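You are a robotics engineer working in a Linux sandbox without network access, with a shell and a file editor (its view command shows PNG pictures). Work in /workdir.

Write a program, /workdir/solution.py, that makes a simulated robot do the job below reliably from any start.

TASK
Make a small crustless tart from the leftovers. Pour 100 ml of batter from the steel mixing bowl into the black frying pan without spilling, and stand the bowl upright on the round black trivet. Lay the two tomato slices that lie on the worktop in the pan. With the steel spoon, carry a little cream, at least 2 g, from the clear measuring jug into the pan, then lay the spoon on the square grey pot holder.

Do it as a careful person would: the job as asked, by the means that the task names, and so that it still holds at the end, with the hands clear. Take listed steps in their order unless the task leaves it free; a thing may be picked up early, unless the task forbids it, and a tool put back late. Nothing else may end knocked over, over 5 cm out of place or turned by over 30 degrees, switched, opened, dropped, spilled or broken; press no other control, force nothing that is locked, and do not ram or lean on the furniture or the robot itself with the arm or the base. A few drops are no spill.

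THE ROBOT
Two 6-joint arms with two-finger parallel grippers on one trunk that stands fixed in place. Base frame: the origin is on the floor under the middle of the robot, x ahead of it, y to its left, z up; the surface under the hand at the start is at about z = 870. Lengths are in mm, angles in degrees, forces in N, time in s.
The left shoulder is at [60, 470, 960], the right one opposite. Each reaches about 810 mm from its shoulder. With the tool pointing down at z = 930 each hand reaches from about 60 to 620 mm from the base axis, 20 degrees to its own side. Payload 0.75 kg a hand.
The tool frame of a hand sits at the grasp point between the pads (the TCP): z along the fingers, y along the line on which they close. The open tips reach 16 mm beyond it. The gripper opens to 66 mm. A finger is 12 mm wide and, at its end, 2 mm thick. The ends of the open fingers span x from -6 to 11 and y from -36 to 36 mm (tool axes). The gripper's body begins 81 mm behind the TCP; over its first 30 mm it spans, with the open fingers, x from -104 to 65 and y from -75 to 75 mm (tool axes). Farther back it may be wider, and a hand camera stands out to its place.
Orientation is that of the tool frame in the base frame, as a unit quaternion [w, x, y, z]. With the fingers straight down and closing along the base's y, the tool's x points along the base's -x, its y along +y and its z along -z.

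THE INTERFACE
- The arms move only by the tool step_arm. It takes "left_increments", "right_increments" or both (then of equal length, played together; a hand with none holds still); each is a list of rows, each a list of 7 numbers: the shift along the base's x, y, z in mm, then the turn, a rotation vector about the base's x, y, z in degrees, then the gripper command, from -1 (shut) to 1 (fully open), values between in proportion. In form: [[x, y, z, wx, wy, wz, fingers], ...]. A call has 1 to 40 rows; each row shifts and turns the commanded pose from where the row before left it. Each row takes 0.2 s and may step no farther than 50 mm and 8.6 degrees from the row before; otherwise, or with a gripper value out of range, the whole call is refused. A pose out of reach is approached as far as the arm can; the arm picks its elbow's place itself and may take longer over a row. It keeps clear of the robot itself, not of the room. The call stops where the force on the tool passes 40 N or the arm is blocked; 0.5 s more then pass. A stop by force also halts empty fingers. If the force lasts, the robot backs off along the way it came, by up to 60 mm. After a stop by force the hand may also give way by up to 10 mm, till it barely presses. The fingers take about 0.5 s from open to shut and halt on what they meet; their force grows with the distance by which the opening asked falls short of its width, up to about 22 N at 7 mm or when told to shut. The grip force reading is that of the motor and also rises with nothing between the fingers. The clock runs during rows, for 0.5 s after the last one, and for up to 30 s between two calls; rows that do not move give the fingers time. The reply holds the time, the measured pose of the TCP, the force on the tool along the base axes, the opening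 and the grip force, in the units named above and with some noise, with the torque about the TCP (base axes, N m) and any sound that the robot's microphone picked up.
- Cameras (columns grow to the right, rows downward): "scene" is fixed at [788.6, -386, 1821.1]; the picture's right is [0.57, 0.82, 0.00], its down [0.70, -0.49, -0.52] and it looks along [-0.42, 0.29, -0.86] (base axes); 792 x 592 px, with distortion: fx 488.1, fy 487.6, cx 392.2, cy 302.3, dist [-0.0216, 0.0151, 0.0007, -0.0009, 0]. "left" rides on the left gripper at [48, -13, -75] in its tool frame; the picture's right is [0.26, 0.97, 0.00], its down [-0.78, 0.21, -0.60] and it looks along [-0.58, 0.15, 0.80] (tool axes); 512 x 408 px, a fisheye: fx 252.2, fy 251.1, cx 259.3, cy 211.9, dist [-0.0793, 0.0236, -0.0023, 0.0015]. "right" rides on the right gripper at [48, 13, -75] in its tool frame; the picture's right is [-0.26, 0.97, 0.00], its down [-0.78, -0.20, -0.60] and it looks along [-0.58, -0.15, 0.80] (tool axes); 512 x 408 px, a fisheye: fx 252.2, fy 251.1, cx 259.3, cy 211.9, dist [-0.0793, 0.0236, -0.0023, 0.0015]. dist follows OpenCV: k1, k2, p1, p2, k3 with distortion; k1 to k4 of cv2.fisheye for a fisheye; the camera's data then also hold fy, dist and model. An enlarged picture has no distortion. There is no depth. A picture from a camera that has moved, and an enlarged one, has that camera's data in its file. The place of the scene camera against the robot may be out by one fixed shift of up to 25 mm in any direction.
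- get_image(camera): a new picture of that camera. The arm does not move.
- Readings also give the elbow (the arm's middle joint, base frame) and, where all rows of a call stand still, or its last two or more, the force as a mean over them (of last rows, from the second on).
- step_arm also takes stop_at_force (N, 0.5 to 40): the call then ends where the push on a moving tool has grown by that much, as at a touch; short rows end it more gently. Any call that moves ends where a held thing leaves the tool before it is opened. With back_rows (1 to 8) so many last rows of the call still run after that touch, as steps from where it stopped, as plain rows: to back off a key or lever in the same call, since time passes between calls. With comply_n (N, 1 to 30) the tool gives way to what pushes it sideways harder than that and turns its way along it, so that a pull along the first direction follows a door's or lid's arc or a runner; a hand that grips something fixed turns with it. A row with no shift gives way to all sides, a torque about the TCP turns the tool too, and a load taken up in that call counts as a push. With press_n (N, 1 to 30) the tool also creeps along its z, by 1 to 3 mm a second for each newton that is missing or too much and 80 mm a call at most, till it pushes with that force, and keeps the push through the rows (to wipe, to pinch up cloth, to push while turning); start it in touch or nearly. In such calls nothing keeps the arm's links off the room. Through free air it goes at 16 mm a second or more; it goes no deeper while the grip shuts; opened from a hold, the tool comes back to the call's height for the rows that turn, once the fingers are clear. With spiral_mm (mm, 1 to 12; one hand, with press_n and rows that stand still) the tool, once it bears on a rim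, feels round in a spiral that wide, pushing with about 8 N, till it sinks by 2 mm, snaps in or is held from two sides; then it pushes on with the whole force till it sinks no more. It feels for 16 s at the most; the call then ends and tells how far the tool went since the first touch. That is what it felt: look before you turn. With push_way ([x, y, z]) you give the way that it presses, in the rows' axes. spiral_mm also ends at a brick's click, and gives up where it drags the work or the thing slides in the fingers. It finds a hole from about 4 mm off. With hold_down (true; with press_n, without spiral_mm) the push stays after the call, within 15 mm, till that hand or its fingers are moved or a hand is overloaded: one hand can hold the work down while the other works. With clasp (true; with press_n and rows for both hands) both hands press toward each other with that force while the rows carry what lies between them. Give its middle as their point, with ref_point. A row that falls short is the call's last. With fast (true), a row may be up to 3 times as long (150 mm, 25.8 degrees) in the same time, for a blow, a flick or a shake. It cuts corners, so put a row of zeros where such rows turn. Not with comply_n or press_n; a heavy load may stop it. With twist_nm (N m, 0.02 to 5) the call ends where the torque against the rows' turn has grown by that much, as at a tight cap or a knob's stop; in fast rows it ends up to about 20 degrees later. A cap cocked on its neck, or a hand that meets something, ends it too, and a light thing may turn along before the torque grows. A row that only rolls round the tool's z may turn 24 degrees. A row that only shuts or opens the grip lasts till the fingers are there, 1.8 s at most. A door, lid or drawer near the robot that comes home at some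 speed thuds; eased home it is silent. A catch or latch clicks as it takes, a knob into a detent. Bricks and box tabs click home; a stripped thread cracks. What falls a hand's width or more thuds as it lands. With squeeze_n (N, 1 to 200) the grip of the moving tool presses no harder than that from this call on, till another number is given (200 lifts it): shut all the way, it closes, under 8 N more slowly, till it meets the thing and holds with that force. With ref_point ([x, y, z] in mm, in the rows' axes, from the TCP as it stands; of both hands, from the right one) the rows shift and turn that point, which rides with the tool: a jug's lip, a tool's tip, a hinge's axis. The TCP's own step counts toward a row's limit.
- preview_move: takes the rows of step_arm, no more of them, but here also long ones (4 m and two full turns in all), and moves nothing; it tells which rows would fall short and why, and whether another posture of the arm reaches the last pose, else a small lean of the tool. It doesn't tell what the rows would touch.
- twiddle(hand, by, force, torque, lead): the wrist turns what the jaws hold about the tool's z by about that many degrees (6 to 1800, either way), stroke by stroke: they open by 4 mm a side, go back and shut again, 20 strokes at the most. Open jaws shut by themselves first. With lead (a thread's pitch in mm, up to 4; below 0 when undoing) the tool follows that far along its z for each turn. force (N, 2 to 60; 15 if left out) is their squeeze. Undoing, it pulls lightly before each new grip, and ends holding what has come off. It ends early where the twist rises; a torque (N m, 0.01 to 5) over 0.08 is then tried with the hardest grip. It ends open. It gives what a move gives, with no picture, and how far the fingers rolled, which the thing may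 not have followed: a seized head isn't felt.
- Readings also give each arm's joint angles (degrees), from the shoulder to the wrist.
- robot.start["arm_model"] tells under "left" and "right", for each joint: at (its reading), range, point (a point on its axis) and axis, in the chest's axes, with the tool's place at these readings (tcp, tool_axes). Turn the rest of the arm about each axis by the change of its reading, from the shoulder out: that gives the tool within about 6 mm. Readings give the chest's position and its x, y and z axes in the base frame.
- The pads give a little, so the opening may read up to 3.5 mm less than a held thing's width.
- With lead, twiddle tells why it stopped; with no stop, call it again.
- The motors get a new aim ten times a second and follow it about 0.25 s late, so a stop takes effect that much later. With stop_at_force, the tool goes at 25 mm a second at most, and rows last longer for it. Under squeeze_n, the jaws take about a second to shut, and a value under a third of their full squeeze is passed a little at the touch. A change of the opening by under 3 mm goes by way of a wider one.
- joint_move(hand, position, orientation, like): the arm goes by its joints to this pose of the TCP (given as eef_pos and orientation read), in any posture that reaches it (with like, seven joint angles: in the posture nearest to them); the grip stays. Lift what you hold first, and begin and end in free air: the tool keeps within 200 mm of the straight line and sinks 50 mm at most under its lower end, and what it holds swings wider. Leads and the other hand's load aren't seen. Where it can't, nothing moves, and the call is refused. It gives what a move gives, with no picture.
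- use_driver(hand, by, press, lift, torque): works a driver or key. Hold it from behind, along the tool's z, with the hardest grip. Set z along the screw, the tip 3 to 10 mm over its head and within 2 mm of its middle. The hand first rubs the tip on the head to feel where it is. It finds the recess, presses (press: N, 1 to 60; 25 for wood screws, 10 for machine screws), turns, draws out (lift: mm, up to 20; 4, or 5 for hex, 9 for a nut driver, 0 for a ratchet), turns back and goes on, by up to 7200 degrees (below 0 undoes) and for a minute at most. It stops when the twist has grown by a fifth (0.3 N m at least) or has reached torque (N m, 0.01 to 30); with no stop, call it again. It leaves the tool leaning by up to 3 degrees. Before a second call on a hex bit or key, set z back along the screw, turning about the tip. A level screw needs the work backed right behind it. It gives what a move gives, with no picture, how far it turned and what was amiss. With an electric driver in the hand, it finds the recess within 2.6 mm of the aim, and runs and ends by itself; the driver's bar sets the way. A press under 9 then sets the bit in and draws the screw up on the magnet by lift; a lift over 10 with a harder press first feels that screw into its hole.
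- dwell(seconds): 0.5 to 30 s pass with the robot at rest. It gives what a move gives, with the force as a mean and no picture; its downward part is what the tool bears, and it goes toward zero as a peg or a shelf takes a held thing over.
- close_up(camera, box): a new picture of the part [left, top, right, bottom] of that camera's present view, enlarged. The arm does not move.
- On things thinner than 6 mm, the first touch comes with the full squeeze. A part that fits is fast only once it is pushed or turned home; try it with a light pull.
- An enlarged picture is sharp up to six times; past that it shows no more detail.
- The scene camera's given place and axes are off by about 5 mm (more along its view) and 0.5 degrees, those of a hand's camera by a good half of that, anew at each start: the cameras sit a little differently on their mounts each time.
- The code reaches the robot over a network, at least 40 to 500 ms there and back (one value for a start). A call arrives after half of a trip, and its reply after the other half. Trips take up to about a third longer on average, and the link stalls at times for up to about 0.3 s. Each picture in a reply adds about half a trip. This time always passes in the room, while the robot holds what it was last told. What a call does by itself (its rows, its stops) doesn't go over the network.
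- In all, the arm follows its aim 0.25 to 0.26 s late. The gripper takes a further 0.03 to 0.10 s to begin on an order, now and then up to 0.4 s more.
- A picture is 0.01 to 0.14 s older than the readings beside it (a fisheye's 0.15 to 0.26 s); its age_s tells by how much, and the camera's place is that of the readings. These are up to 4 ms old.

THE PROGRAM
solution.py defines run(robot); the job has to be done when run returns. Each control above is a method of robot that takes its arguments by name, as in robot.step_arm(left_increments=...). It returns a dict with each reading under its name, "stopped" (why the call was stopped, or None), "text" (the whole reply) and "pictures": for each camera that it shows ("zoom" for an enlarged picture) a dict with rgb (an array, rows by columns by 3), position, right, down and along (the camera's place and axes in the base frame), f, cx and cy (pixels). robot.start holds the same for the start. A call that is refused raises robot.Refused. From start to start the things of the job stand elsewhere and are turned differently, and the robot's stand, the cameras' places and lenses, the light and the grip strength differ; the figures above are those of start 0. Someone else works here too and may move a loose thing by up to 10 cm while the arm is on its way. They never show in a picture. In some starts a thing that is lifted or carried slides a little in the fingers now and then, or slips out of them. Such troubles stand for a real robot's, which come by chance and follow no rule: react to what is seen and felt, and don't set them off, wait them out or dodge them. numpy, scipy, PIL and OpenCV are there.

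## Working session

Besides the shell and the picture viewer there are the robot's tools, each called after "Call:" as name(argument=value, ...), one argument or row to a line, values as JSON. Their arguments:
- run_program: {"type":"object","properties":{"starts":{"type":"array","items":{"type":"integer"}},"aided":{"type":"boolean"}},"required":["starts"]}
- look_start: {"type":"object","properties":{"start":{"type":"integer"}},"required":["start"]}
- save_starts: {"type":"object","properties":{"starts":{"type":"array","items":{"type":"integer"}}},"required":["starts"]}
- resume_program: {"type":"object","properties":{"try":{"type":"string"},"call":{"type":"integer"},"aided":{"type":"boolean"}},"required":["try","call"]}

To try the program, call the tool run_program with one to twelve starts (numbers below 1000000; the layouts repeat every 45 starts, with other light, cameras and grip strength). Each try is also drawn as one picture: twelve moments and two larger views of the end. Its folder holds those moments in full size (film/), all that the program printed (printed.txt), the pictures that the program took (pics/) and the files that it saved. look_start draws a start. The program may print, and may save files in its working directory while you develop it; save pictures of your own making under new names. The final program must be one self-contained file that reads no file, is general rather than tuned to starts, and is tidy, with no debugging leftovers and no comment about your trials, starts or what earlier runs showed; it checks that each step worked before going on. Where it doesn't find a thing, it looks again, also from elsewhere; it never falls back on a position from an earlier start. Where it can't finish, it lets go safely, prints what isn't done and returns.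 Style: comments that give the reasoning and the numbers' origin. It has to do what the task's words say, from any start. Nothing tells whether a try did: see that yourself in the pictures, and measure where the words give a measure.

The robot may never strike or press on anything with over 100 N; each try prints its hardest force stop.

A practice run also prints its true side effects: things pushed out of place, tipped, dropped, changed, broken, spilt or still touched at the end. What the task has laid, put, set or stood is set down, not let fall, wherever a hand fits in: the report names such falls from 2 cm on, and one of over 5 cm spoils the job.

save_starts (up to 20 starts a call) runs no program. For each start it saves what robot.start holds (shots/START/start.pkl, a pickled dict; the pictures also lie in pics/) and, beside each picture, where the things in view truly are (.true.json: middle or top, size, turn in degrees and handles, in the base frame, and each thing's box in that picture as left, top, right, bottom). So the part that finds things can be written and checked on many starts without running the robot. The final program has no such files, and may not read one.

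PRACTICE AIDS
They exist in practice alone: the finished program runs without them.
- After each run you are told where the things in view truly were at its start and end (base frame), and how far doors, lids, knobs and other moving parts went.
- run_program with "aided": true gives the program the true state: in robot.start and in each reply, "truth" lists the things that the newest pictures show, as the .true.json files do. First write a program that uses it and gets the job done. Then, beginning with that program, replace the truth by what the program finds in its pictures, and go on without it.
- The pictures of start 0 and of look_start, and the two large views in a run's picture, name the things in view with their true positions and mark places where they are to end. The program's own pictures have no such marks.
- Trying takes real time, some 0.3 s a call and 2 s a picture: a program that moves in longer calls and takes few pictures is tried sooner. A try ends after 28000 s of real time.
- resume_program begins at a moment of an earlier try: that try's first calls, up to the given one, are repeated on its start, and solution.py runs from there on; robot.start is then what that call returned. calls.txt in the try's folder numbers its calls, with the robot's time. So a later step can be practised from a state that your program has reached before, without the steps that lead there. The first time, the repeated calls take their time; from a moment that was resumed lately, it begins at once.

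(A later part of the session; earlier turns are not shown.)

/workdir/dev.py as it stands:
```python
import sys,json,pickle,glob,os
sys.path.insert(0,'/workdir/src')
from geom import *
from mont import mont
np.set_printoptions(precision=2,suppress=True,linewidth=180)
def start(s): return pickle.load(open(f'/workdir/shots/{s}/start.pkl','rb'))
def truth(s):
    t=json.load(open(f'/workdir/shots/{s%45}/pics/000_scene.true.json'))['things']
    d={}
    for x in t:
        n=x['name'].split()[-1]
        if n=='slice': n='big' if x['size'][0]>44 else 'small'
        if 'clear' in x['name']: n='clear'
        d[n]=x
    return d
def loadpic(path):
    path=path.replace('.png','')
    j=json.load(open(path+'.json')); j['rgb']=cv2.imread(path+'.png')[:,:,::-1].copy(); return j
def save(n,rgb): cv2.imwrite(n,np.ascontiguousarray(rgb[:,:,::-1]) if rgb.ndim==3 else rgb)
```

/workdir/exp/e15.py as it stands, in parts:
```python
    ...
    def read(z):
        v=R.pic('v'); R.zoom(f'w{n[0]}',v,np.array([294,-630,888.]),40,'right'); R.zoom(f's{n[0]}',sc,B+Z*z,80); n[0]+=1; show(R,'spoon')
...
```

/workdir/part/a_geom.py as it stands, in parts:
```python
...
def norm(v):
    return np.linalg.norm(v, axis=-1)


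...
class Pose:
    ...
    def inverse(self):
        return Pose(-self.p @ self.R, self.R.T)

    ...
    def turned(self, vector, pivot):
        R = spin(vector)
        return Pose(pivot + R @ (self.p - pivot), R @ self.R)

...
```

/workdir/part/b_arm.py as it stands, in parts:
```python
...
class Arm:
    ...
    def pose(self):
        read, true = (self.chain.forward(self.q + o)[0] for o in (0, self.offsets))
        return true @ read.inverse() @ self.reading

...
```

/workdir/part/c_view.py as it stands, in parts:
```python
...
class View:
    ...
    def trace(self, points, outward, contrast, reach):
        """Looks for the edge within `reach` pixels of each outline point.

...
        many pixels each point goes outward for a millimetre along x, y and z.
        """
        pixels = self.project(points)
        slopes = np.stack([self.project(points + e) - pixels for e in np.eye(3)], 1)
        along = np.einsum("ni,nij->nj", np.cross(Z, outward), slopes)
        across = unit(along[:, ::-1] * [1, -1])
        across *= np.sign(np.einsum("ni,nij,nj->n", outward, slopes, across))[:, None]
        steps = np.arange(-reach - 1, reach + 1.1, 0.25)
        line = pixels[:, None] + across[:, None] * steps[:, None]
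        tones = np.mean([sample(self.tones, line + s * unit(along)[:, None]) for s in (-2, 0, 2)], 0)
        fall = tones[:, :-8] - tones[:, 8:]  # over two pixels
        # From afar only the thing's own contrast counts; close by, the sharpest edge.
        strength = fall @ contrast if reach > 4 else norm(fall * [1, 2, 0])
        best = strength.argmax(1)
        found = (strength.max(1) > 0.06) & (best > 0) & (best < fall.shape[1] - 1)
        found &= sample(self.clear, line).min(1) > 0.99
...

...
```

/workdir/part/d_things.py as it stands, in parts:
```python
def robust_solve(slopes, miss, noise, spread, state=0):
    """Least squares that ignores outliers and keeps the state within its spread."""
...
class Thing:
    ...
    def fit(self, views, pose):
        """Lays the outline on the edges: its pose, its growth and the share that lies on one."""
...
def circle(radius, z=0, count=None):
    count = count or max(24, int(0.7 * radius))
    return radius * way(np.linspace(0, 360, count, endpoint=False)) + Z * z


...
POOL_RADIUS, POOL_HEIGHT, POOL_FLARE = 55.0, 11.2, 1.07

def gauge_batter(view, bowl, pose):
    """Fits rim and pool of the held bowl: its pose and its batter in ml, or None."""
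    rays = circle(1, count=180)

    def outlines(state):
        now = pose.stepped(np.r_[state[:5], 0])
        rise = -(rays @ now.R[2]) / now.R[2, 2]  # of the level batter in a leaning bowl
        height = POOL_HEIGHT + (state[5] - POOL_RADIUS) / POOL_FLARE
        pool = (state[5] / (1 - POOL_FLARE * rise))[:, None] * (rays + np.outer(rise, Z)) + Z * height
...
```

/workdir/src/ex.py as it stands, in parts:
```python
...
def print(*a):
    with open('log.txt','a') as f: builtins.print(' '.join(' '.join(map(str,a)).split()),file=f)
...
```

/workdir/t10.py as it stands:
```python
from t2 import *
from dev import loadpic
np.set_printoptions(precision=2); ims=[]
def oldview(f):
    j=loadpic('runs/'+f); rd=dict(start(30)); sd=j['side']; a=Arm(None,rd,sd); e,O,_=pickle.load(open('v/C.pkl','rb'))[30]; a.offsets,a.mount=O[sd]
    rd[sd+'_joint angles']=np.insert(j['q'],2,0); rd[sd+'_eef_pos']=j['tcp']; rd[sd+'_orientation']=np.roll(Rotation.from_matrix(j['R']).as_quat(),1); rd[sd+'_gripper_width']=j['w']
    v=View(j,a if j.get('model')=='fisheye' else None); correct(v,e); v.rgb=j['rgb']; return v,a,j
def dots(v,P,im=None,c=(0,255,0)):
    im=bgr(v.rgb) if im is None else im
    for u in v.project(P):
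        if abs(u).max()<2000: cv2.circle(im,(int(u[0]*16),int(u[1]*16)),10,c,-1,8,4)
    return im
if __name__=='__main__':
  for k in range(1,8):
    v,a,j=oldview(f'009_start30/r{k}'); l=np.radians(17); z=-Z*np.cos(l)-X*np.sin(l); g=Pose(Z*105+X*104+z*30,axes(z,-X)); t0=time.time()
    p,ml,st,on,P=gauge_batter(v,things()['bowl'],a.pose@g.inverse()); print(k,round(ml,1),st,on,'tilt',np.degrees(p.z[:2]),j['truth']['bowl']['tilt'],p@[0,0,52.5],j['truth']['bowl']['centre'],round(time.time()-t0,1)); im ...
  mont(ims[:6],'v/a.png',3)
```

View /workdir/v/a.png

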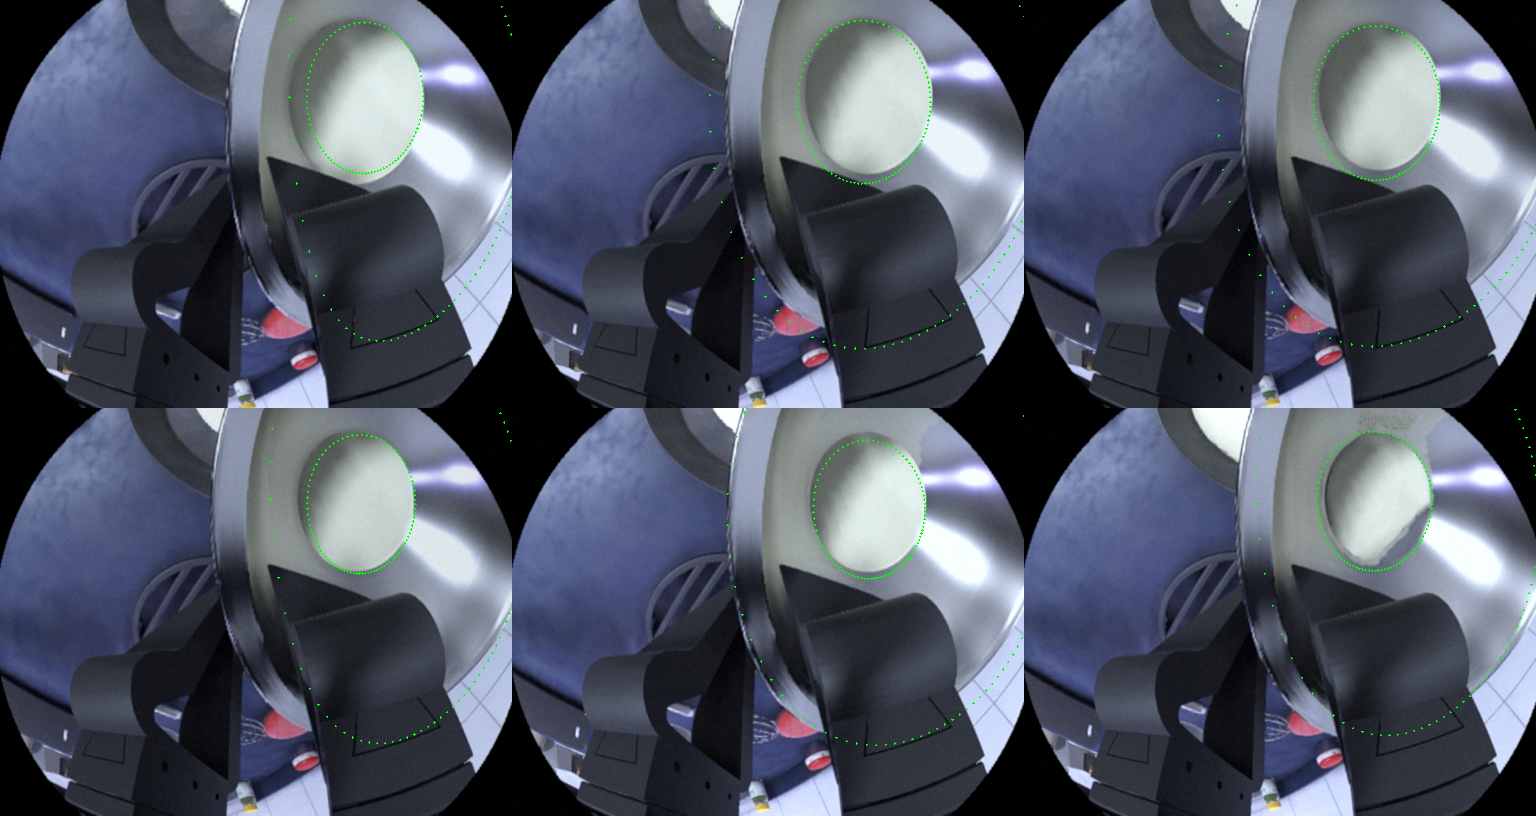

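```bash
cd /workdir && python - <<'EOF'
s=open('part/d_things.py').read()
s=s[:s.index('def gauge_batter')]+'''FLANGE = (102.0, 104.6)


def gauge_batter(view, bowl, pose, radius):
    """Fits the held bowl's rim and pool: its pose, the pool's radius, and how well they fit."""
    rays, tool = circle(1, count=180), view.arm.pose

    def outlines(state):
        now = pose.turned(tool.R @ state[3:6], tool.p) + tool.R @ state[:3]
        middle = radius + state[6]
        rise = -(rays @ now.R[2]) / now.R[2, 2]  # of the level batter in a leaning bowl
        pool = (middle / (1 - POOL_FLARE * rise))[:, None] * (rays + np.outer(rise, Z))
        pool += Z * (POOL_HEIGHT + (middle - POOL_RADIUS) / POOL_FLARE)
        return now, now @ np.array([bowl.radius * rays + Z * bowl.height,
                                    FLANGE[0] * rays + Z * FLANGE[1], pool])

    # The bowl can swing about the fingers and slide along them, but not across.
    state, spread = np.zeros(7), np.array([1, 1, 3, 2, 2, 2, 10])
    for reach in (24, 24, 16, 12, 8, 5, 3, 3):
        now, lines = outlines(state)
        moves = np.stack([outlines(state + 0.1 * e)[1] - lines for e in np.eye(7)], -1) / 0.1
        slopes, misses = [], []
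        # The flange's two edges are 30 pixels apart: keep each from taking the other.
        for line, move, most in zip(lines, moves, (14, 14, reach)):
            found, miss, gain = view.trace(line, rays @ now.R.T, None, min(reach, most))
            slopes.append(np.einsum("ni,nij->nj", gain, move[found]))
            misses.append(miss)
        state += robust_solve(np.vstack(slopes), np.concatenate(misses), reach / 4, spread, state)
    return outlines(state)[0], radius + state[6], state, [(np.abs(m) < 1.2).sum() for m in misses], lines.reshape(-1, 3)
'''
open('part/d_things.py','w').write(s)
s=open('part/c_view.py').read()
s=s.replace("strength = fall @ contrast if reach > 4 else norm(fall * [1, 2, 0])","strength = norm(fall * [1, 2, 0]) if contrast is None or reach <= 4 else fall @ contrast")
open('part/c_view.py','w').write(s)
s=open('t10.py').read()
s=s.replace("a.pose@g.inverse()); print(k,round(ml,1),st,on","a.pose@g.inverse(),60); print(k,round(ml,2),round(np.pi*(64.5**3-ml**3)/3210,1),st,np.array(on)")
open('t10.py','w').write(s)
EOF
python t10.py
```

```text
1 62.95 18.5 [ 0.48  4.61  6.83 -2.97 -1.46 -2.96  2.95] [  4  10 100] tilt [-3.33 -1.14] 2 [ 592.51  -90.51 1014.86] [583.0, -100.0, 1021.0] 0.0
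2 58.1 70.6 [ 1.    3.98  7.73 -5.81  0.56 -4.83 -1.9 ] [  4  10 109] tilt [-3.83 -3.91] 2 [ 590.52  -88.86 1020.73] [583.0, -99.0, 1026.0] 0.1
3 56.36 87.4 [ 0.85  4.27  6.88 -4.56  0.51 -4.2  -3.64] [  4   9 113] tilt [-3.26 -2.74] 2 [ 593.36  -92.67 1020.46] [586.0, -103.0, 1027.0] 0.0
4 53.65 111.5 [ 1.2   4.4   8.76 -6.21  1.02 -5.72 -6.35] [  4   9 120] tilt [-4.21 -4.13] 3 [ 591.15  -91.97 1024.76] [584.0, -102.0, 1030.0] 0.0
5 53.89 109.5 [ 1.    4.25  8.38 -5.35  1.2  -4.87 -6.11] [  4   9 114] tilt [-3.06 -3.14] 2 [ 593.18  -95.58 1022.35] [586.0, -106.0, 1028.0] 0.1
6 49.8 141.7 [  1.23   3.93   8.11  -4.93   2.67  -5.3  -10.2 ] [  6   9 107] tilt [-2.03 -3.25] 1 [ 589.96  -95.51 1025.02] [585.0, -106.0, 1033.0] 0.0
7 48.24 152.8 [  1.28   4.24   6.87  -5.6    2.32  -6.28 -11.76] [  7  11 103] tilt [-3.14 -3.31] 2 [ 589.72  -97.83 1030.56] [584.0, -108.0, 1037.0] 0.0
```

View /workdir/v/a.png

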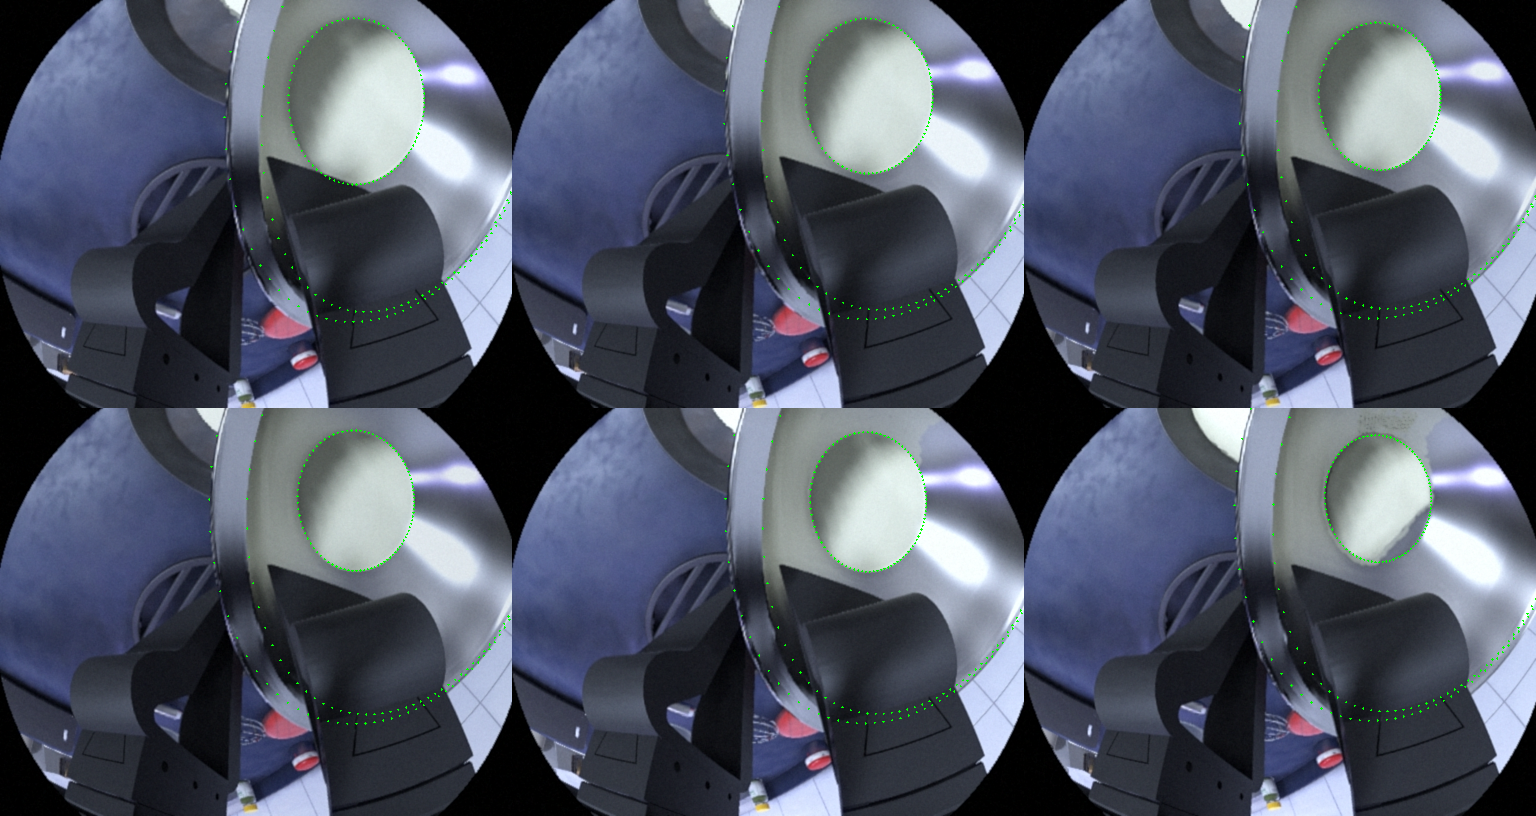

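```bash
cd /workdir; ls; ls part dv exp; wc -l part/*.py dv/*.py; cat build.py
```

```text
ba1.py
ba2.py
build.py
d2.py
dev.py
dv
exp
fastik.py
ik2.py
last.py
mk.py
mont.py
part
pics
pool1.py
pose_true.py
runs
shots
side.py
solution.py
src
start0
t1.py
t10.py
t2.py
t3.py
t4.py
t5.py
t6.py
t7.py
t8.py
t9.py
tab.py
v
dv:
rec.py
survey.py

exp:
bowl.py
e1.py
e10.py
e11.py
e12.py
e13.py
e14.py
e15.py
e16.py
e16a.py
e17.py
e18.py
e2.py
e3.py
e4.py
e5.py
e6.py
e7.py
e8.py
e9.py
head.py
head2.py
sp.py
weigh.py

part:
a_geom.py
b_arm.py
c_view.py
d_things.py
e_calib.py
  134 part/a_geom.py
  106 part/b_arm.py
  119 part/c_view.py
  233 part/d_things.py
   49 part/e_calib.py
   37 dv/rec.py
   23 dv/survey.py
  701 total
import sys,glob
files=[a for a in sys.argv[1:] if a.startswith('part/')] or sorted(glob.glob('part/*.py'))
files+=[a for a in sys.argv[1:] if not a.startswith('part/')]
open('solution.py','w').write(''.join(open(f).read() for f in files))
```

```bash
cd /workdir; cat part/a_geom.py part/b_arm.py
```

```text
import copy

import cv2
import numpy as np
from scipy.optimize import least_squares
from scipy.spatial.transform import Rotation

# ---------------------------------------------------------------------------
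# Geometry (mm and degrees, base frame)
# ---------------------------------------------------------------------------

X, Y, Z = np.eye(3)
DOWN = np.diag([-1.0, 1.0, -1.0])  # fingers straight down, closing along y


def norm(v):
    return np.linalg.norm(v, axis=-1)


def unit(v):
    v = np.asarray(v, float)
    return v / (norm(v)[..., None] + 1e-12)


def spin(vector):
    """Rotation matrix of a rotation vector."""
    return Rotation.from_rotvec(np.radians(vector)).as_matrix()


def spin_of(matrix):
    return np.degrees(Rotation.from_matrix(matrix).as_rotvec())


def way(heading):
    """Level unit vector(s) with that heading; 0 is x and 90 is y."""
    a = np.radians(heading)
    return np.stack([np.cos(a), np.sin(a), np.zeros_like(a)], -1)


def heading_of(v):
    return np.degrees(np.arctan2(v[1], v[0]))


def wrap(angle):
    return (angle + 180) % 360 - 180


def at_height(point, z):
    return np.array([point[0], point[1], z], float)


def axes(along, closing):
    """Tool axes with the fingers along one direction, closing near another."""
    z = unit(along)
    y = unit(closing - z * (z @ closing))
    return np.column_stack([np.cross(y, z), y, z])


class Pose:
    """A place p with axes R. `@` chains poses or maps points; `+` shifts."""

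    def __init__(self, p=(0, 0, 0), R=np.eye(3)):
        self.p, self.R = np.array(p, float), R
        self.x, self.y, self.z = R.T

    def __matmul__(self, other):
        if isinstance(other, Pose):
            return Pose(self @ other.p, self.R @ other.R)
        return np.asarray(other, float) @ self.R.T + self.p

    def __add__(self, shift):
        return Pose(self.p + shift, self.R)

    def inverse(self):
        return Pose(-self.p @ self.R, self.R.T)

    def back(self, distance):
        return self + -distance * self.z

    def turned(self, vector, pivot):
        R = spin(vector)
        return Pose(pivot + R @ (self.p - pivot), R @ self.R)

    def stepped(self, step):
        """This pose after a step as step_arm takes it: shift, then turn."""
        return Pose(self.p + step[:3], spin(step[3:]) @ self.R)

    def step_to(self, other):
        return np.r_[other.p - self.p, spin_of(other.R @ self.R.T)]


class Chain:
    """Kinematics of one arm, from the model that the robot gives of itself."""

    JOINTS = [0, 1, 3, 4, 5, 6]  # the third of the seven readings is no joint

    def __init__(self, start, side):
        model = start["arm_model"][side]
        chest = Pose(start["chest position"], np.array(start["chest axes"]).T)
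        self.at = np.array(model["at"])[self.JOINTS]
        self.points = chest @ np.array(model["point"])[self.JOINTS]
        self.axes = unit(np.array(model["axis"])[self.JOINTS] @ chest.R.T)
        tool = Rotation.from_matrix(chest.R @ np.array(model["tool_axes"]).T)
        self.tool = Pose(chest @ model["tcp"], tool.as_matrix())
        self.shoulder = self.points[1]
        # At a joint's stop the robot silently resets its commanded pose, so
        # keep off the stops. The elbow is stretched out at a reading of 11.
        self.low, self.high = (np.array(model["range"])[self.JOINTS] + [2, -2]).T
        self.low[2] = 18

    def forward(self, q):
        """The tool's pose, and its step for one degree of each joint."""
        R, t, points, directions = np.eye(3), np.zeros(3), [], []
        turns = spin(self.axes * (q - self.at)[:, None])
        for point, axis, turn in zip(self.points, self.axes, turns):
            points.append(R @ point + t)
            directions.append(R @ axis)
            t, R = t + R @ (point - turn @ point), R @ turn
        tool = Pose(t, R) @ self.tool
        shifts = np.radians(np.cross(directions, tool.p - points))
        return tool, np.hstack([shifts, directions]).T

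    def solve(self, pose, q):
        """Joint angles near q for the pose, and by how many mm they miss it."""
        scale = np.repeat([1, 3.5], 3)  # a degree is 3.5 mm at the wrist
        for _ in range(30):
            tool, jacobian = self.forward(q)
            miss, J = scale * tool.step_to(pose), scale[:, None] * jacobian
            change = J.T @ np.linalg.solve(J @ J.T + 0.01 * np.eye(6), miss)
            if norm(miss) < 0.05:
                break
            change *= min(1, 20 / np.abs(change).max())
            q = np.clip(q + change, self.low, self.high)
        return q, norm(miss)


# ---------------------------------------------------------------------------
# Arms
# ---------------------------------------------------------------------------

class Trouble(Exception):
    """A step of the job did not work."""


class Arm:
    """One arm. Its methods take and give true poses, not the motors' ones."""

    def __init__(self, robot, readings, side):
        self.robot, self.readings, self.side = robot, readings, side
        self.inward = 1 if side == "right" else -1  # sign of a turn to the middle
        self.chain = Chain(readings, side)
        self.shoulder = self.chain.shoulder
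        self.offsets = np.zeros(6)  # true joint angles less the readings
        self.mount = np.zeros(6)  # the camera's slip on its mount, in tool axes
        self.trim = np.zeros(6)  # added to the commands against sag and friction
        self.command = self.reading  # rows count from the last command
        self.fingers = 1.0

    @property
    def q(self):
        return np.array(self.readings[self.side + "_joint angles"])[Chain.JOINTS]

    @property
    def width(self):
        return self.readings[self.side + "_gripper_width"]

    @property
    def reading(self):
        w, x, y, z = self.readings[self.side + "_orientation"]
        R = Rotation.from_quat([x, y, z, w]).as_matrix()
        return Pose(self.readings[self.side + "_eef_pos"], R)

    @property
    def pose(self):
        read, true = (self.chain.forward(self.q + o)[0] for o in (0, self.offsets))
        return true @ read.inverse() @ self.reading

    def posture(self, pose, wrist=(0, 80, 0)):
        """True joint angles for a pose, elbow up, and by how much they miss."""
        heading = self.inward * heading_of(pose.back(200).p - self.shoulder)
        return self.chain.solve(pose, np.array([heading, 10, 80, *wrist], float))

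    def send(self, steps, **options):
        """Runs the steps as rows; False if the robot stopped them."""
        rows = [[*map(float, step), self.fingers] for step in steps]
        for first in range(0, len(rows), 40):
            options[self.side + "_increments"] = rows[first:first + 40]
            self.readings.update(self.robot.step_arm(**options))
            if self.readings["stopped"]:
                self.command, self.trim = self.reading, np.zeros(6)
                return False
        return True

    def follow(self, postures, speed, rate):
        """Goes through true joint angles at so many mm and degrees a row."""
        steps = []
        for q in postures:
            target = self.chain.forward(q - self.offsets)[0].stepped(self.trim)
            step = self.command.step_to(target)
            count = int(max(norm(step[:3]) / speed, norm(step[3:]) / rate)) + 1
            steps += [step / count] * count
            self.command = target
        return self.send(steps)

    def move(self, *poses, speed=20, rate=5):
        """Goes through the poses in straight lines."""
        q, postures = self.q + self.offsets, []
        for pose in poses:
            q, miss = self.chain.solve(pose, q)
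            if miss > 8:
                raise Trouble(f"the {self.side} arm can't reach {pose.p.round()}")
            postures.append(q)
        return self.follow(postures, speed, rate)

    def swing(self, pose, wrist=(0, 80, 0), speed=45, rate=8):
        """Goes joint by joint, which can't leave the arm's reach on the way."""
        goal, miss = self.posture(pose, wrist)
        if miss > 8:
            raise Trouble(f"the {self.side} arm can't reach {pose.p.round()}")
        self.trim = np.zeros(6)
        q = self.q + self.offsets
        if q[4] * goal[4] < 0:  # rows can't flip the wrist
            self.command = self.chain.forward(goal - self.offsets)[0]
            x, y, z, w = Rotation.from_matrix(self.command.R).as_quat().tolist()
            self.readings.update(self.robot.joint_move(
                hand=self.side, position=self.command.p.tolist(), orientation=[w, x, y, z],
                like=np.insert(goal - self.offsets, 2, 0).tolist()))
            return True
        count = int(np.abs(goal - q).max() / 15) + 2
        return self.follow(np.linspace(q, goal, count)[1:], speed, rate)

    def grip(self, opening, **options):
        self.fingers = float(np.clip(opening / 33 - 1, -1, 1))  # 66 mm is fully open
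        self.send([np.zeros(6)], **options)

    def polar(self, heading, reach, z, lean=0, tilt=0, roll=0):
        """A pose given from the shoulder, mirrored for the left arm."""
        s = self.inward
        R = spin(Z * s * heading) @ spin(-Y * lean) @ spin(X * s * tilt) @ spin(Z * s * roll)
        return Pose(at_height(self.shoulder + reach * way(s * heading), z), R @ DOWN)
```

```bash
cd /workdir; cat part/c_view.py part/d_things.py
```

```text
# ---------------------------------------------------------------------------
# Pictures
# ---------------------------------------------------------------------------

TABLE = 870.0
CELL = 3  # the worktop within the arms' reach is searched in cells of this size
GRID = np.moveaxis(np.mgrid[150:950:CELL, -700:700:CELL, 0:1], 0, -1)[:, :, 0].astype(float)
LIGHT, WARM, RED = range(3)  # the tones: brightness, red over blue, red over green
# Corners round one finger in tool axes, y counted from its pad.
FINGER = np.array([[-8, -2, 18], [8, -2, 18], [-8, 4, 18], [8, 4, 18], [24, 34, -42],
                   [-20, 34, -42], [34, 40, -50], [30, -2, -60], [-30, -2, -60],
                   [34, 44, -80], [-40, 44, -80], [-45, -8, -80]], float)


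def sample(image, pixels):
    """The image's values at an array of pixels; 0 outside it."""
    grid = pixels.astype(np.float32).reshape(-1, pixels.shape[-2], 2)
    values = cv2.remap(image, grid, None, cv2.INTER_LINEAR)
    return values.reshape(pixels.shape[:-1] + image.shape[2:])


def ramp(value, zero, one):
    return np.clip((value - zero) / (one - zero), 0, 1)


def edge_field(tones, clear, faint, blur):
    """Edge normals at twice their angle, so that light-dark equals dark-light; and strengths."""
    a, b = np.gradient(tones * np.float32([1, 2, 0]), axis=(0, 1)) * cv2.erode(clear, None)[..., None]
    power = (a * a + b * b).sum(2)
    field = np.dstack([(a * a - b * b).sum(2), (2 * a * b).sum(2)]) / (power + faint ** 2)[..., None]
    return cv2.GaussianBlur(field, (0, 0), blur), np.sqrt(power)


class View:
    """A picture and its camera. `given` is the camera as read, `camera` as it is."""

    def __init__(self, picture, arm=None):
        R = np.column_stack([picture[k] for k in ("right", "down", "along")])
        self.given = Pose(picture["position"], Rotation.from_matrix(R).as_matrix())
        self.camera = self.given
        self.focal = np.array([picture["f"], picture.get("fy", picture["f"])])
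        self.centre = np.array([picture["cx"], picture["cy"]])
        self.fisheye = picture.get("model") == "fisheye"
        self.dist = picture.get("dist", np.zeros(5))
        # In logarithms, exposure and colour cast are mere offsets.
        rgb = np.log(cv2.GaussianBlur(picture["rgb"].astype(np.float32), (0, 0), 0.8) + 15)
        self.tones = np.dstack([rgb.mean(2), rgb[..., 0] - rgb[..., 2], rgb[..., 0] - rgb[..., 1]])
        self.clear = np.zeros(rgb.shape[:2], np.float32)
        self.clear[2:-2, 2:-2] = 1
        if self.fisheye:  # the lens's image circle
            rows, columns = np.indices(self.clear.shape)
            self.clear[norm(np.dstack([columns, rows]) - self.centre) > 0.99 * self.focal[0]] = 0
        self.arm = arm
        if arm:
            self.q, self.tool = arm.q, arm.reading
            for side in (1, -1):
                self.hide(self.tool @ ((FINGER + Y * arm.width / 2) * [1, side, 1]))
        # Tones count from the worktop's, which is the bluer half of what lies at its level.
        tones, clear = self.plan(TABLE, GRID[::6, ::6])
        tones = tones[clear] if clear.any() else np.zeros((1, 3), np.float32)
        self.tones -= np.median(tones[tones[:, WARM] <= np.median(tones[:, WARM])], 0)

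    def hide(self, corners):
        """Leaves out the part of the picture that a convex body covers."""
        points = np.linspace(corners[:, None], corners[None], 6).reshape(-1, 3)
        pixels = np.clip(self.project(points), -1e4, 1e4).astype(np.int32)
        cv2.fillConvexPoly(self.clear, cv2.convexHull(pixels), 0)

    def project(self, points):
        x, y, z = np.moveaxis(self.camera.inverse() @ points, -1, 0)
        k = self.dist
        if self.fisheye:
            r = np.hypot(x, y) + 1e-9
            t = np.arctan2(r, z)
            gain = t / r * np.polyval([*k[3::-1], 1], t * t)
            u, v = x * gain, y * gain
        else:
            x, y = x / np.maximum(z, 1), y / np.maximum(z, 1)
            r2 = x * x + y * y
            gain = np.polyval([k[4], k[1], k[0], 1], r2)
            u = x * gain + 2 * k[2] * x * y + k[3] * (r2 + 2 * x * x)
            v = y * gain + 2 * k[3] * x * y + k[2] * (r2 + 2 * y * y)
        return np.stack([u, v], -1) * self.focal + self.centre

    def plan(self, z, grid):
        """The tones as seen from above at one level, and where they can be seen."""
        pixels = self.project(grid + Z * z)
        return sample(self.tones, pixels), sample(self.clear, pixels) > 0.99

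    def trace(self, points, outward, contrast, reach):
        """Looks for the edge within `reach` pixels of each outline point.

        Returns which points have one, how many pixels farther out it lies, and how
        many pixels each point goes outward for a millimetre along x, y and z.
        """
        pixels = self.project(points)
        slopes = np.stack([self.project(points + e) - pixels for e in np.eye(3)], 1)
        along = np.einsum("ni,nij->nj", np.cross(Z, outward), slopes)
        across = unit(along[:, ::-1] * [1, -1])
        across *= np.sign(np.einsum("ni,nij,nj->n", outward, slopes, across))[:, None]
        steps = np.arange(-reach - 1, reach + 1.1, 0.25)
        line = pixels[:, None] + across[:, None] * steps[:, None]
        tones = np.mean([sample(self.tones, line + s * unit(along)[:, None]) for s in (-2, 0, 2)], 0)
        fall = tones[:, :-8] - tones[:, 8:]  # over two pixels
        # From afar only the thing's own contrast counts; close by, the sharpest edge.
        strength = norm(fall * [1, 2, 0]) if contrast is None or reach <= 4 else fall @ contrast
        best = strength.argmax(1)
        found = (strength.max(1) > 0.06) & (best > 0) & (best < fall.shape[1] - 1)
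        found &= sample(self.clear, line).min(1) > 0.99
        return found, steps[best + 4][found], np.einsum("nij,nj->ni", slopes, across)[found]

    def support(self, points, tangents):
        """How well the picture's edges run along these bits of line, from -1 to 1."""
        pixels = self.project(points)
        u, v = np.moveaxis(unit(self.project(points + tangents) - pixels), -1, 0)
        edges = sample(edge_field(self.tones, self.clear, 0.015, 1.2)[0], pixels)
        return edges[..., 0] * (u * u - v * v) - edges[..., 1] * 2 * u * v


def robust_solve(slopes, miss, noise, spread, state=0):
    """Least squares that ignores outliers and keeps the state within its spread."""
    change = np.zeros(len(spread))
    for _ in range(10):
        weighted = slopes.T / (noise ** 2 + (miss - slopes @ change) ** 2)
        change = np.linalg.solve(weighted @ slopes + np.diag(spread ** -2.0),
                                 weighted @ miss - state / spread ** 2)
    return change


# ---------------------------------------------------------------------------
# The things, and how they are found
# ---------------------------------------------------------------------------

class Thing:
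    """A thing's shape and looks; `pose` is where it stands, once that is known.

    `outline` goes round the thing's top, anticlockwise; on the camera's side the
    visible edge lies `skirt` lower. `looks` rates tones from 0 to 1, and must hold on
    each of the `patches`. `contrast` is how the tones fall across the outline.
    `least` is the score from which a match counts, `slack` how unsure the size is.
    """

    def __init__(self, name, outline, patches, looks, contrast, least,
                 skirt=0, turns=(0,), slack=0.1):
        self.name, self.outline, self.patches, self.looks = name, outline, patches, looks
        self.contrast, self.least = np.array(contrast), least
        self.skirt, self.turns, self.slack = skirt, turns, slack
        self.tangents = unit(np.roll(outline, -1, 0) - np.roll(outline, 1, 0))
        self.outward = unit(np.cross(self.tangents, Z))
        self.radius, self.height = outline[:, 1].max(), outline[:, 2].mean()
        self.pose = None

    def trace(self, view, pose, reach):
        """View.trace for the outline; also the slopes for x, y and size, and the share in view."""
        points, outward = pose @ self.outline, self.outward @ pose.R.T
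        near = ((view.camera.p - points) * outward).sum(1) > 0
        points = points - np.outer(near * self.skirt, Z)
        shown = sample(view.clear, view.project(points)).mean()
        found, miss, gain = view.trace(points, outward, self.contrast, reach)
        points = points[found]
        growing = (gain * unit((points - pose.p) * [1, 1, 0])).sum(1)
        return points, miss, gain, growing, shown

    def candidates(self, views, base, allowed):
        """The few best matches of edges and looks in the views, merged as seen from above."""
        level = base + self.height
        merged, total = 0, 0
        for view in views:
            tones, clear = view.plan(level, GRID)
            field, strength = edge_field(tones, clear.astype(np.float32), 0.03, 0.7)
            looks = self.looks(*np.moveaxis(tones, 2, 0), cv2.blur(strength, (7, 7)))
            sight = view.camera.p - GRID - Z * level
            weight = clear * (300 * sight[..., 2] / norm(sight) ** 2) ** 4  # near and steep is best
            merged, total = merged + weight * np.stack([looks, *np.moveaxis(field, 2, 0)]), total + weight
        pad, (rows, columns) = 55, total.shape
        looks, cosines, sines, seen = (np.pad(np.float32(image), pad)
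                                       for image in (*merged / (total + 1e-12), total > 0))

        def mean_at(image, points, weights=1):
            cells = np.round(points[:, :2] / CELL).astype(int) + pad
            weights = np.broadcast_to(np.float32(weights) / len(cells), len(cells))
            return sum(w * image[i:i + rows, j:j + columns] for (i, j), w in zip(cells, weights))

        best, turned = np.zeros((2, rows, columns))
        for turn in self.turns:
            R = spin(Z * turn).T
            outline, (nx, ny, _) = self.outline @ R, (self.outward @ R).T
            score = mean_at(cosines, outline, nx * nx - ny * ny) + mean_at(sines, outline, 2 * nx * ny)
            score *= np.min([mean_at(looks, patch @ R) for patch in self.patches], 0)
            score *= 1 - mean_at(looks, (self.outline + 14 * self.outward)[::2] @ R)
            score *= allowed / np.maximum(mean_at(seen, outline[::3]), 0.5) ** 1.5
            turned[score > best] = turn
            best = np.maximum(best, score)
        for _ in range(3):
            cell = np.unravel_index(best.argmax(), best.shape)
            yield Pose(GRID[cell] + Z * base, spin(Z * turned[cell])), best[cell]
            best[norm(GRID - GRID[cell]) < 20 + self.radius / 2] = 0

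    def fit(self, views, pose):
        """Lays the outline on the edges: its pose, its growth and the share that lies on one."""
        spread = np.array([3, 3, self.slack, 2 if len(self.turns) > 1 else 1e-6])
        for reach in (6, 4, 4):
            points, miss, gain, growing, shown = zip(*(self.trace(v, pose, reach) for v in views))
            points, miss, gain, growing = map(np.concatenate, (points, miss, gain, growing))
            turning = np.radians(np.cross(points - pose.p, gain)[:, 2])
            slopes = np.column_stack([gain[:, :2], growing, turning])
            x, y, growth, turn = change = robust_solve(slopes, miss, 1.0, spread)
            pose = pose.stepped(np.array([x, y, 0, 0, 0, turn]))
        on_edge = (np.abs(miss - slopes @ change) < 1.2).sum() / len(self.outline)
        return pose, growth, on_edge / max(sum(shown), 0.3)

    def find(self, views, allowed, base=TABLE):
        """Looks for the thing in the allowed cells and notes its pose if it is there."""
        found, best = None, self.least
        for pose, score in self.candidates(views, base, allowed):
            pose, growth, on_edge = self.fit(views, pose)
            if score * on_edge > best:
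                found, best = (pose, growth), score * on_edge
        if found:
            self.pose = found[0]
            if self.slack > 1:
                self.outline = self.outline + found[1] * self.outward
        self.score = best
        return bool(found)

    def track(self, views, pose, pivot, spread):
        """Its pose near this one, within a spread about a pivot in its own axes; and the score."""
        random = np.random.default_rng(0)
        trials = random.normal(size=(3000, 6))
        for shrink in (0.3, 0.15, 0.07, 0):
            steps = trials * spread
            turns = np.swapaxes(spin(steps[:, 3:]), 1, 2)
            points = pose @ ((self.outline - pivot) @ turns + pivot + steps[:, None, :3])
            tangents = self.tangents @ turns @ pose.R.T
            scores = sum(view.support(points, tangents).mean(1) for view in views)
            order = np.argsort(0.01 * (trials ** 2).sum(1) - scores)[:30]
            trials = np.repeat(trials[order], 30, 0) + shrink * random.normal(size=(900, 6))
        step = steps[order[0]]
        return pose @ (Pose().turned(step[3:], pivot) + step[:3]), scores[order[0]]


def circle(radius, z=0, count=None):
    count = count or max(24, int(0.7 * radius))
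    return radius * way(np.linspace(0, 360, count, endpoint=False)) + Z * z


def rounded_square(half, z):
    points = circle(1, count=48)
    return half * points / (np.abs(points) ** 5).sum(1, keepdims=True) ** 0.2 + Z * z


def spoon_outline():
    """As it lies: x runs from the handle's end to the tip, and the handle is arched."""
    x = np.r_[-131, -128, -122:50:15, 54, 58, 66:126:10, 126, 131, 134]
    half = np.interp(x, [-131, -128, -122, -80, 35, 54], [2, 6, 8.5, 8.5, 4, 5])
    half = np.where(x > 54, 29 * np.sqrt(np.maximum(1 - ((x - 94) / 40.5) ** 2, 0)), half)
    side = np.column_stack([x, -half, np.interp(x, [-131, 20, 54, 134], [2, 21, 14, 15])])
    return np.vstack([side, side[::-1] * [1, -1, 1]])


# Looks, against the blue worktop. Anything colourless is warmer than it by 0.25 or
# more; only what is truly red gets past 0.3 in red; `busy` is the strength of edges.

def bright(light, warm, red, busy):
    return ramp(warm, 0.1, 0.25) * ramp(light, 0.1, 0.4) * ramp(red, 0.3, 0.2)


def black(light, warm, red, busy):
    return ramp(warm, 0.08, 0.2) * ramp(light, 0.5, 0.25) * ramp(red, 0.3, 0.2)


def ribbed(light, warm, red, busy):
    return ramp(busy, 0.04, 0.1) * ramp(light, 0.5, 0.25)


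def tomato(light, warm, red, busy):
    return ramp(red, 0.15, 0.35)


def white(light, warm, red, busy):
    return ramp(light, 0.4, 0.7) * ramp(red, 0.3, 0.2)


def grey(light, warm, red, busy):
    return ramp(warm, 0.1, 0.2) * ramp(light, 0.1, 0.3) * ramp(red, 0.3, 0.2)


def steel(light, warm, red, busy):
    return ramp(warm, 0.12, 0.27) * ramp(busy, 0.03, 0.08) * ramp(red, 0.3, 0.2)


def things():
    rings = lambda *radii: [np.vstack([circle(r, count=20) for r in radii])]
    sl = lambda: Thing("slice", circle(22.7, 6.4), rings(8, 16), tomato, (0, 0, 1), 0.25, skirt=4, slack=3)
    return dict(bowl=Thing("bowl", circle(110.4, 104.6), rings(50, 80, 105), bright, (0.5, 0.5, 0), 0.14),
                pan=Thing("pan", circle(139.9, 48.5), rings(124, 132), black, (-0.3, 1, 0), 0.14),
                trivet=Thing("trivet", circle(89.7, 15.6), rings(40, 65), ribbed, (0, 1, 0), 0.08),
                big=sl(), small=sl(),
                jug=Thing("jug", circle(52.2, 67.6), rings(27, 44), white, (0.5, 0, 0), 0.25, skirt=63),
                holder=Thing("holder", rounded_square(81, 8), rings(35, 65), grey, (0.3, 1, 0), 0.16, turns=range(0, 90, 10)),
                spoon=Thing("spoon", spoon_outline(), [np.outer(range(-110, 50, 10), X), circle(17, count=12) + 94 * X], steel, (0.1, 1, 0), 0.1, turns=range(0, 360, 3)))


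def jug_handle(views, jug):
    """The heading of the jug's clear handle, from the edges of its bar and of the spout."""
    lines = [np.linspace((r, y, 45), (r, y, 125), 10) for r in (90, 100) for y in (-9, 9)]
    lines += [np.linspace((64, y, 140), (95, y, 140), 6) for y in (-10, 10)]
    lines += [np.linspace((56, 23 * s, 145), (68, 5 * s, 145), 4) for s in (-1, 1)]
    tangents = np.vstack([unit(np.gradient(line, axis=0)) for line in lines])
    headings = np.arange(0, 360, 2)
    turns = np.swapaxes(spin(np.outer(headings, Z)), 1, 2)
    scores = sum(view.support(jug.p + np.vstack(lines) @ turns, tangents @ turns).mean(1) for view in views)
    rival = scores[np.abs(wrap(headings - headings[scores.argmax()])) > 25].max()
    return headings[scores.argmax()], scores.max(), rival


# Low down, where the batter lies, the bowl is a cone: this wide at this height,
# and widening by so much for each mm. The pool's radius so tells its volume.
POOL_RADIUS, POOL_HEIGHT, POOL_FLARE = 55.0, 11.2, 1.07


FLANGE = (102.0, 104.6)


def gauge_batter(view, bowl, pose, radius):
    """Fits the held bowl's rim and pool: its pose, the pool's radius, and how well they fit."""
    rays, tool = circle(1, count=180), view.arm.pose

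    def outlines(state):
        now = pose.turned(tool.R @ state[3:6], tool.p) + tool.R @ state[:3]
        middle = radius + state[6]
        rise = -(rays @ now.R[2]) / now.R[2, 2]  # of the level batter in a leaning bowl
        pool = (middle / (1 - POOL_FLARE * rise))[:, None] * (rays + np.outer(rise, Z))
        pool += Z * (POOL_HEIGHT + (middle - POOL_RADIUS) / POOL_FLARE)
        return now, now @ np.array([bowl.radius * rays + Z * bowl.height,
                                    FLANGE[0] * rays + Z * FLANGE[1], pool])

    # The bowl can swing about the fingers and slide along them, but not across.
    state, spread = np.zeros(7), np.array([1, 1, 3, 2, 2, 2, 10])
    for reach in (24, 24, 16, 12, 8, 5, 3, 3):
        now, lines = outlines(state)
        moves = np.stack([outlines(state + 0.1 * e)[1] - lines for e in np.eye(7)], -1) / 0.1
        slopes, misses = [], []
        # The flange's two edges are 30 pixels apart: keep each from taking the other.
        for line, move, most in zip(lines, moves, (14, 14, reach)):
            found, miss, gain = view.trace(line, rays @ now.R.T, None, min(reach, most))
            slopes.append(np.einsum("ni,nij->nj", gain, move[found]))
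            misses.append(miss)
        state += robust_solve(np.vstack(slopes), np.concatenate(misses), reach / 4, spread, state)
    return outlines(state)[0], radius + state[6], state, [(np.abs(m) < 1.2).sum() for m in misses], lines.reshape(-1, 3)
```

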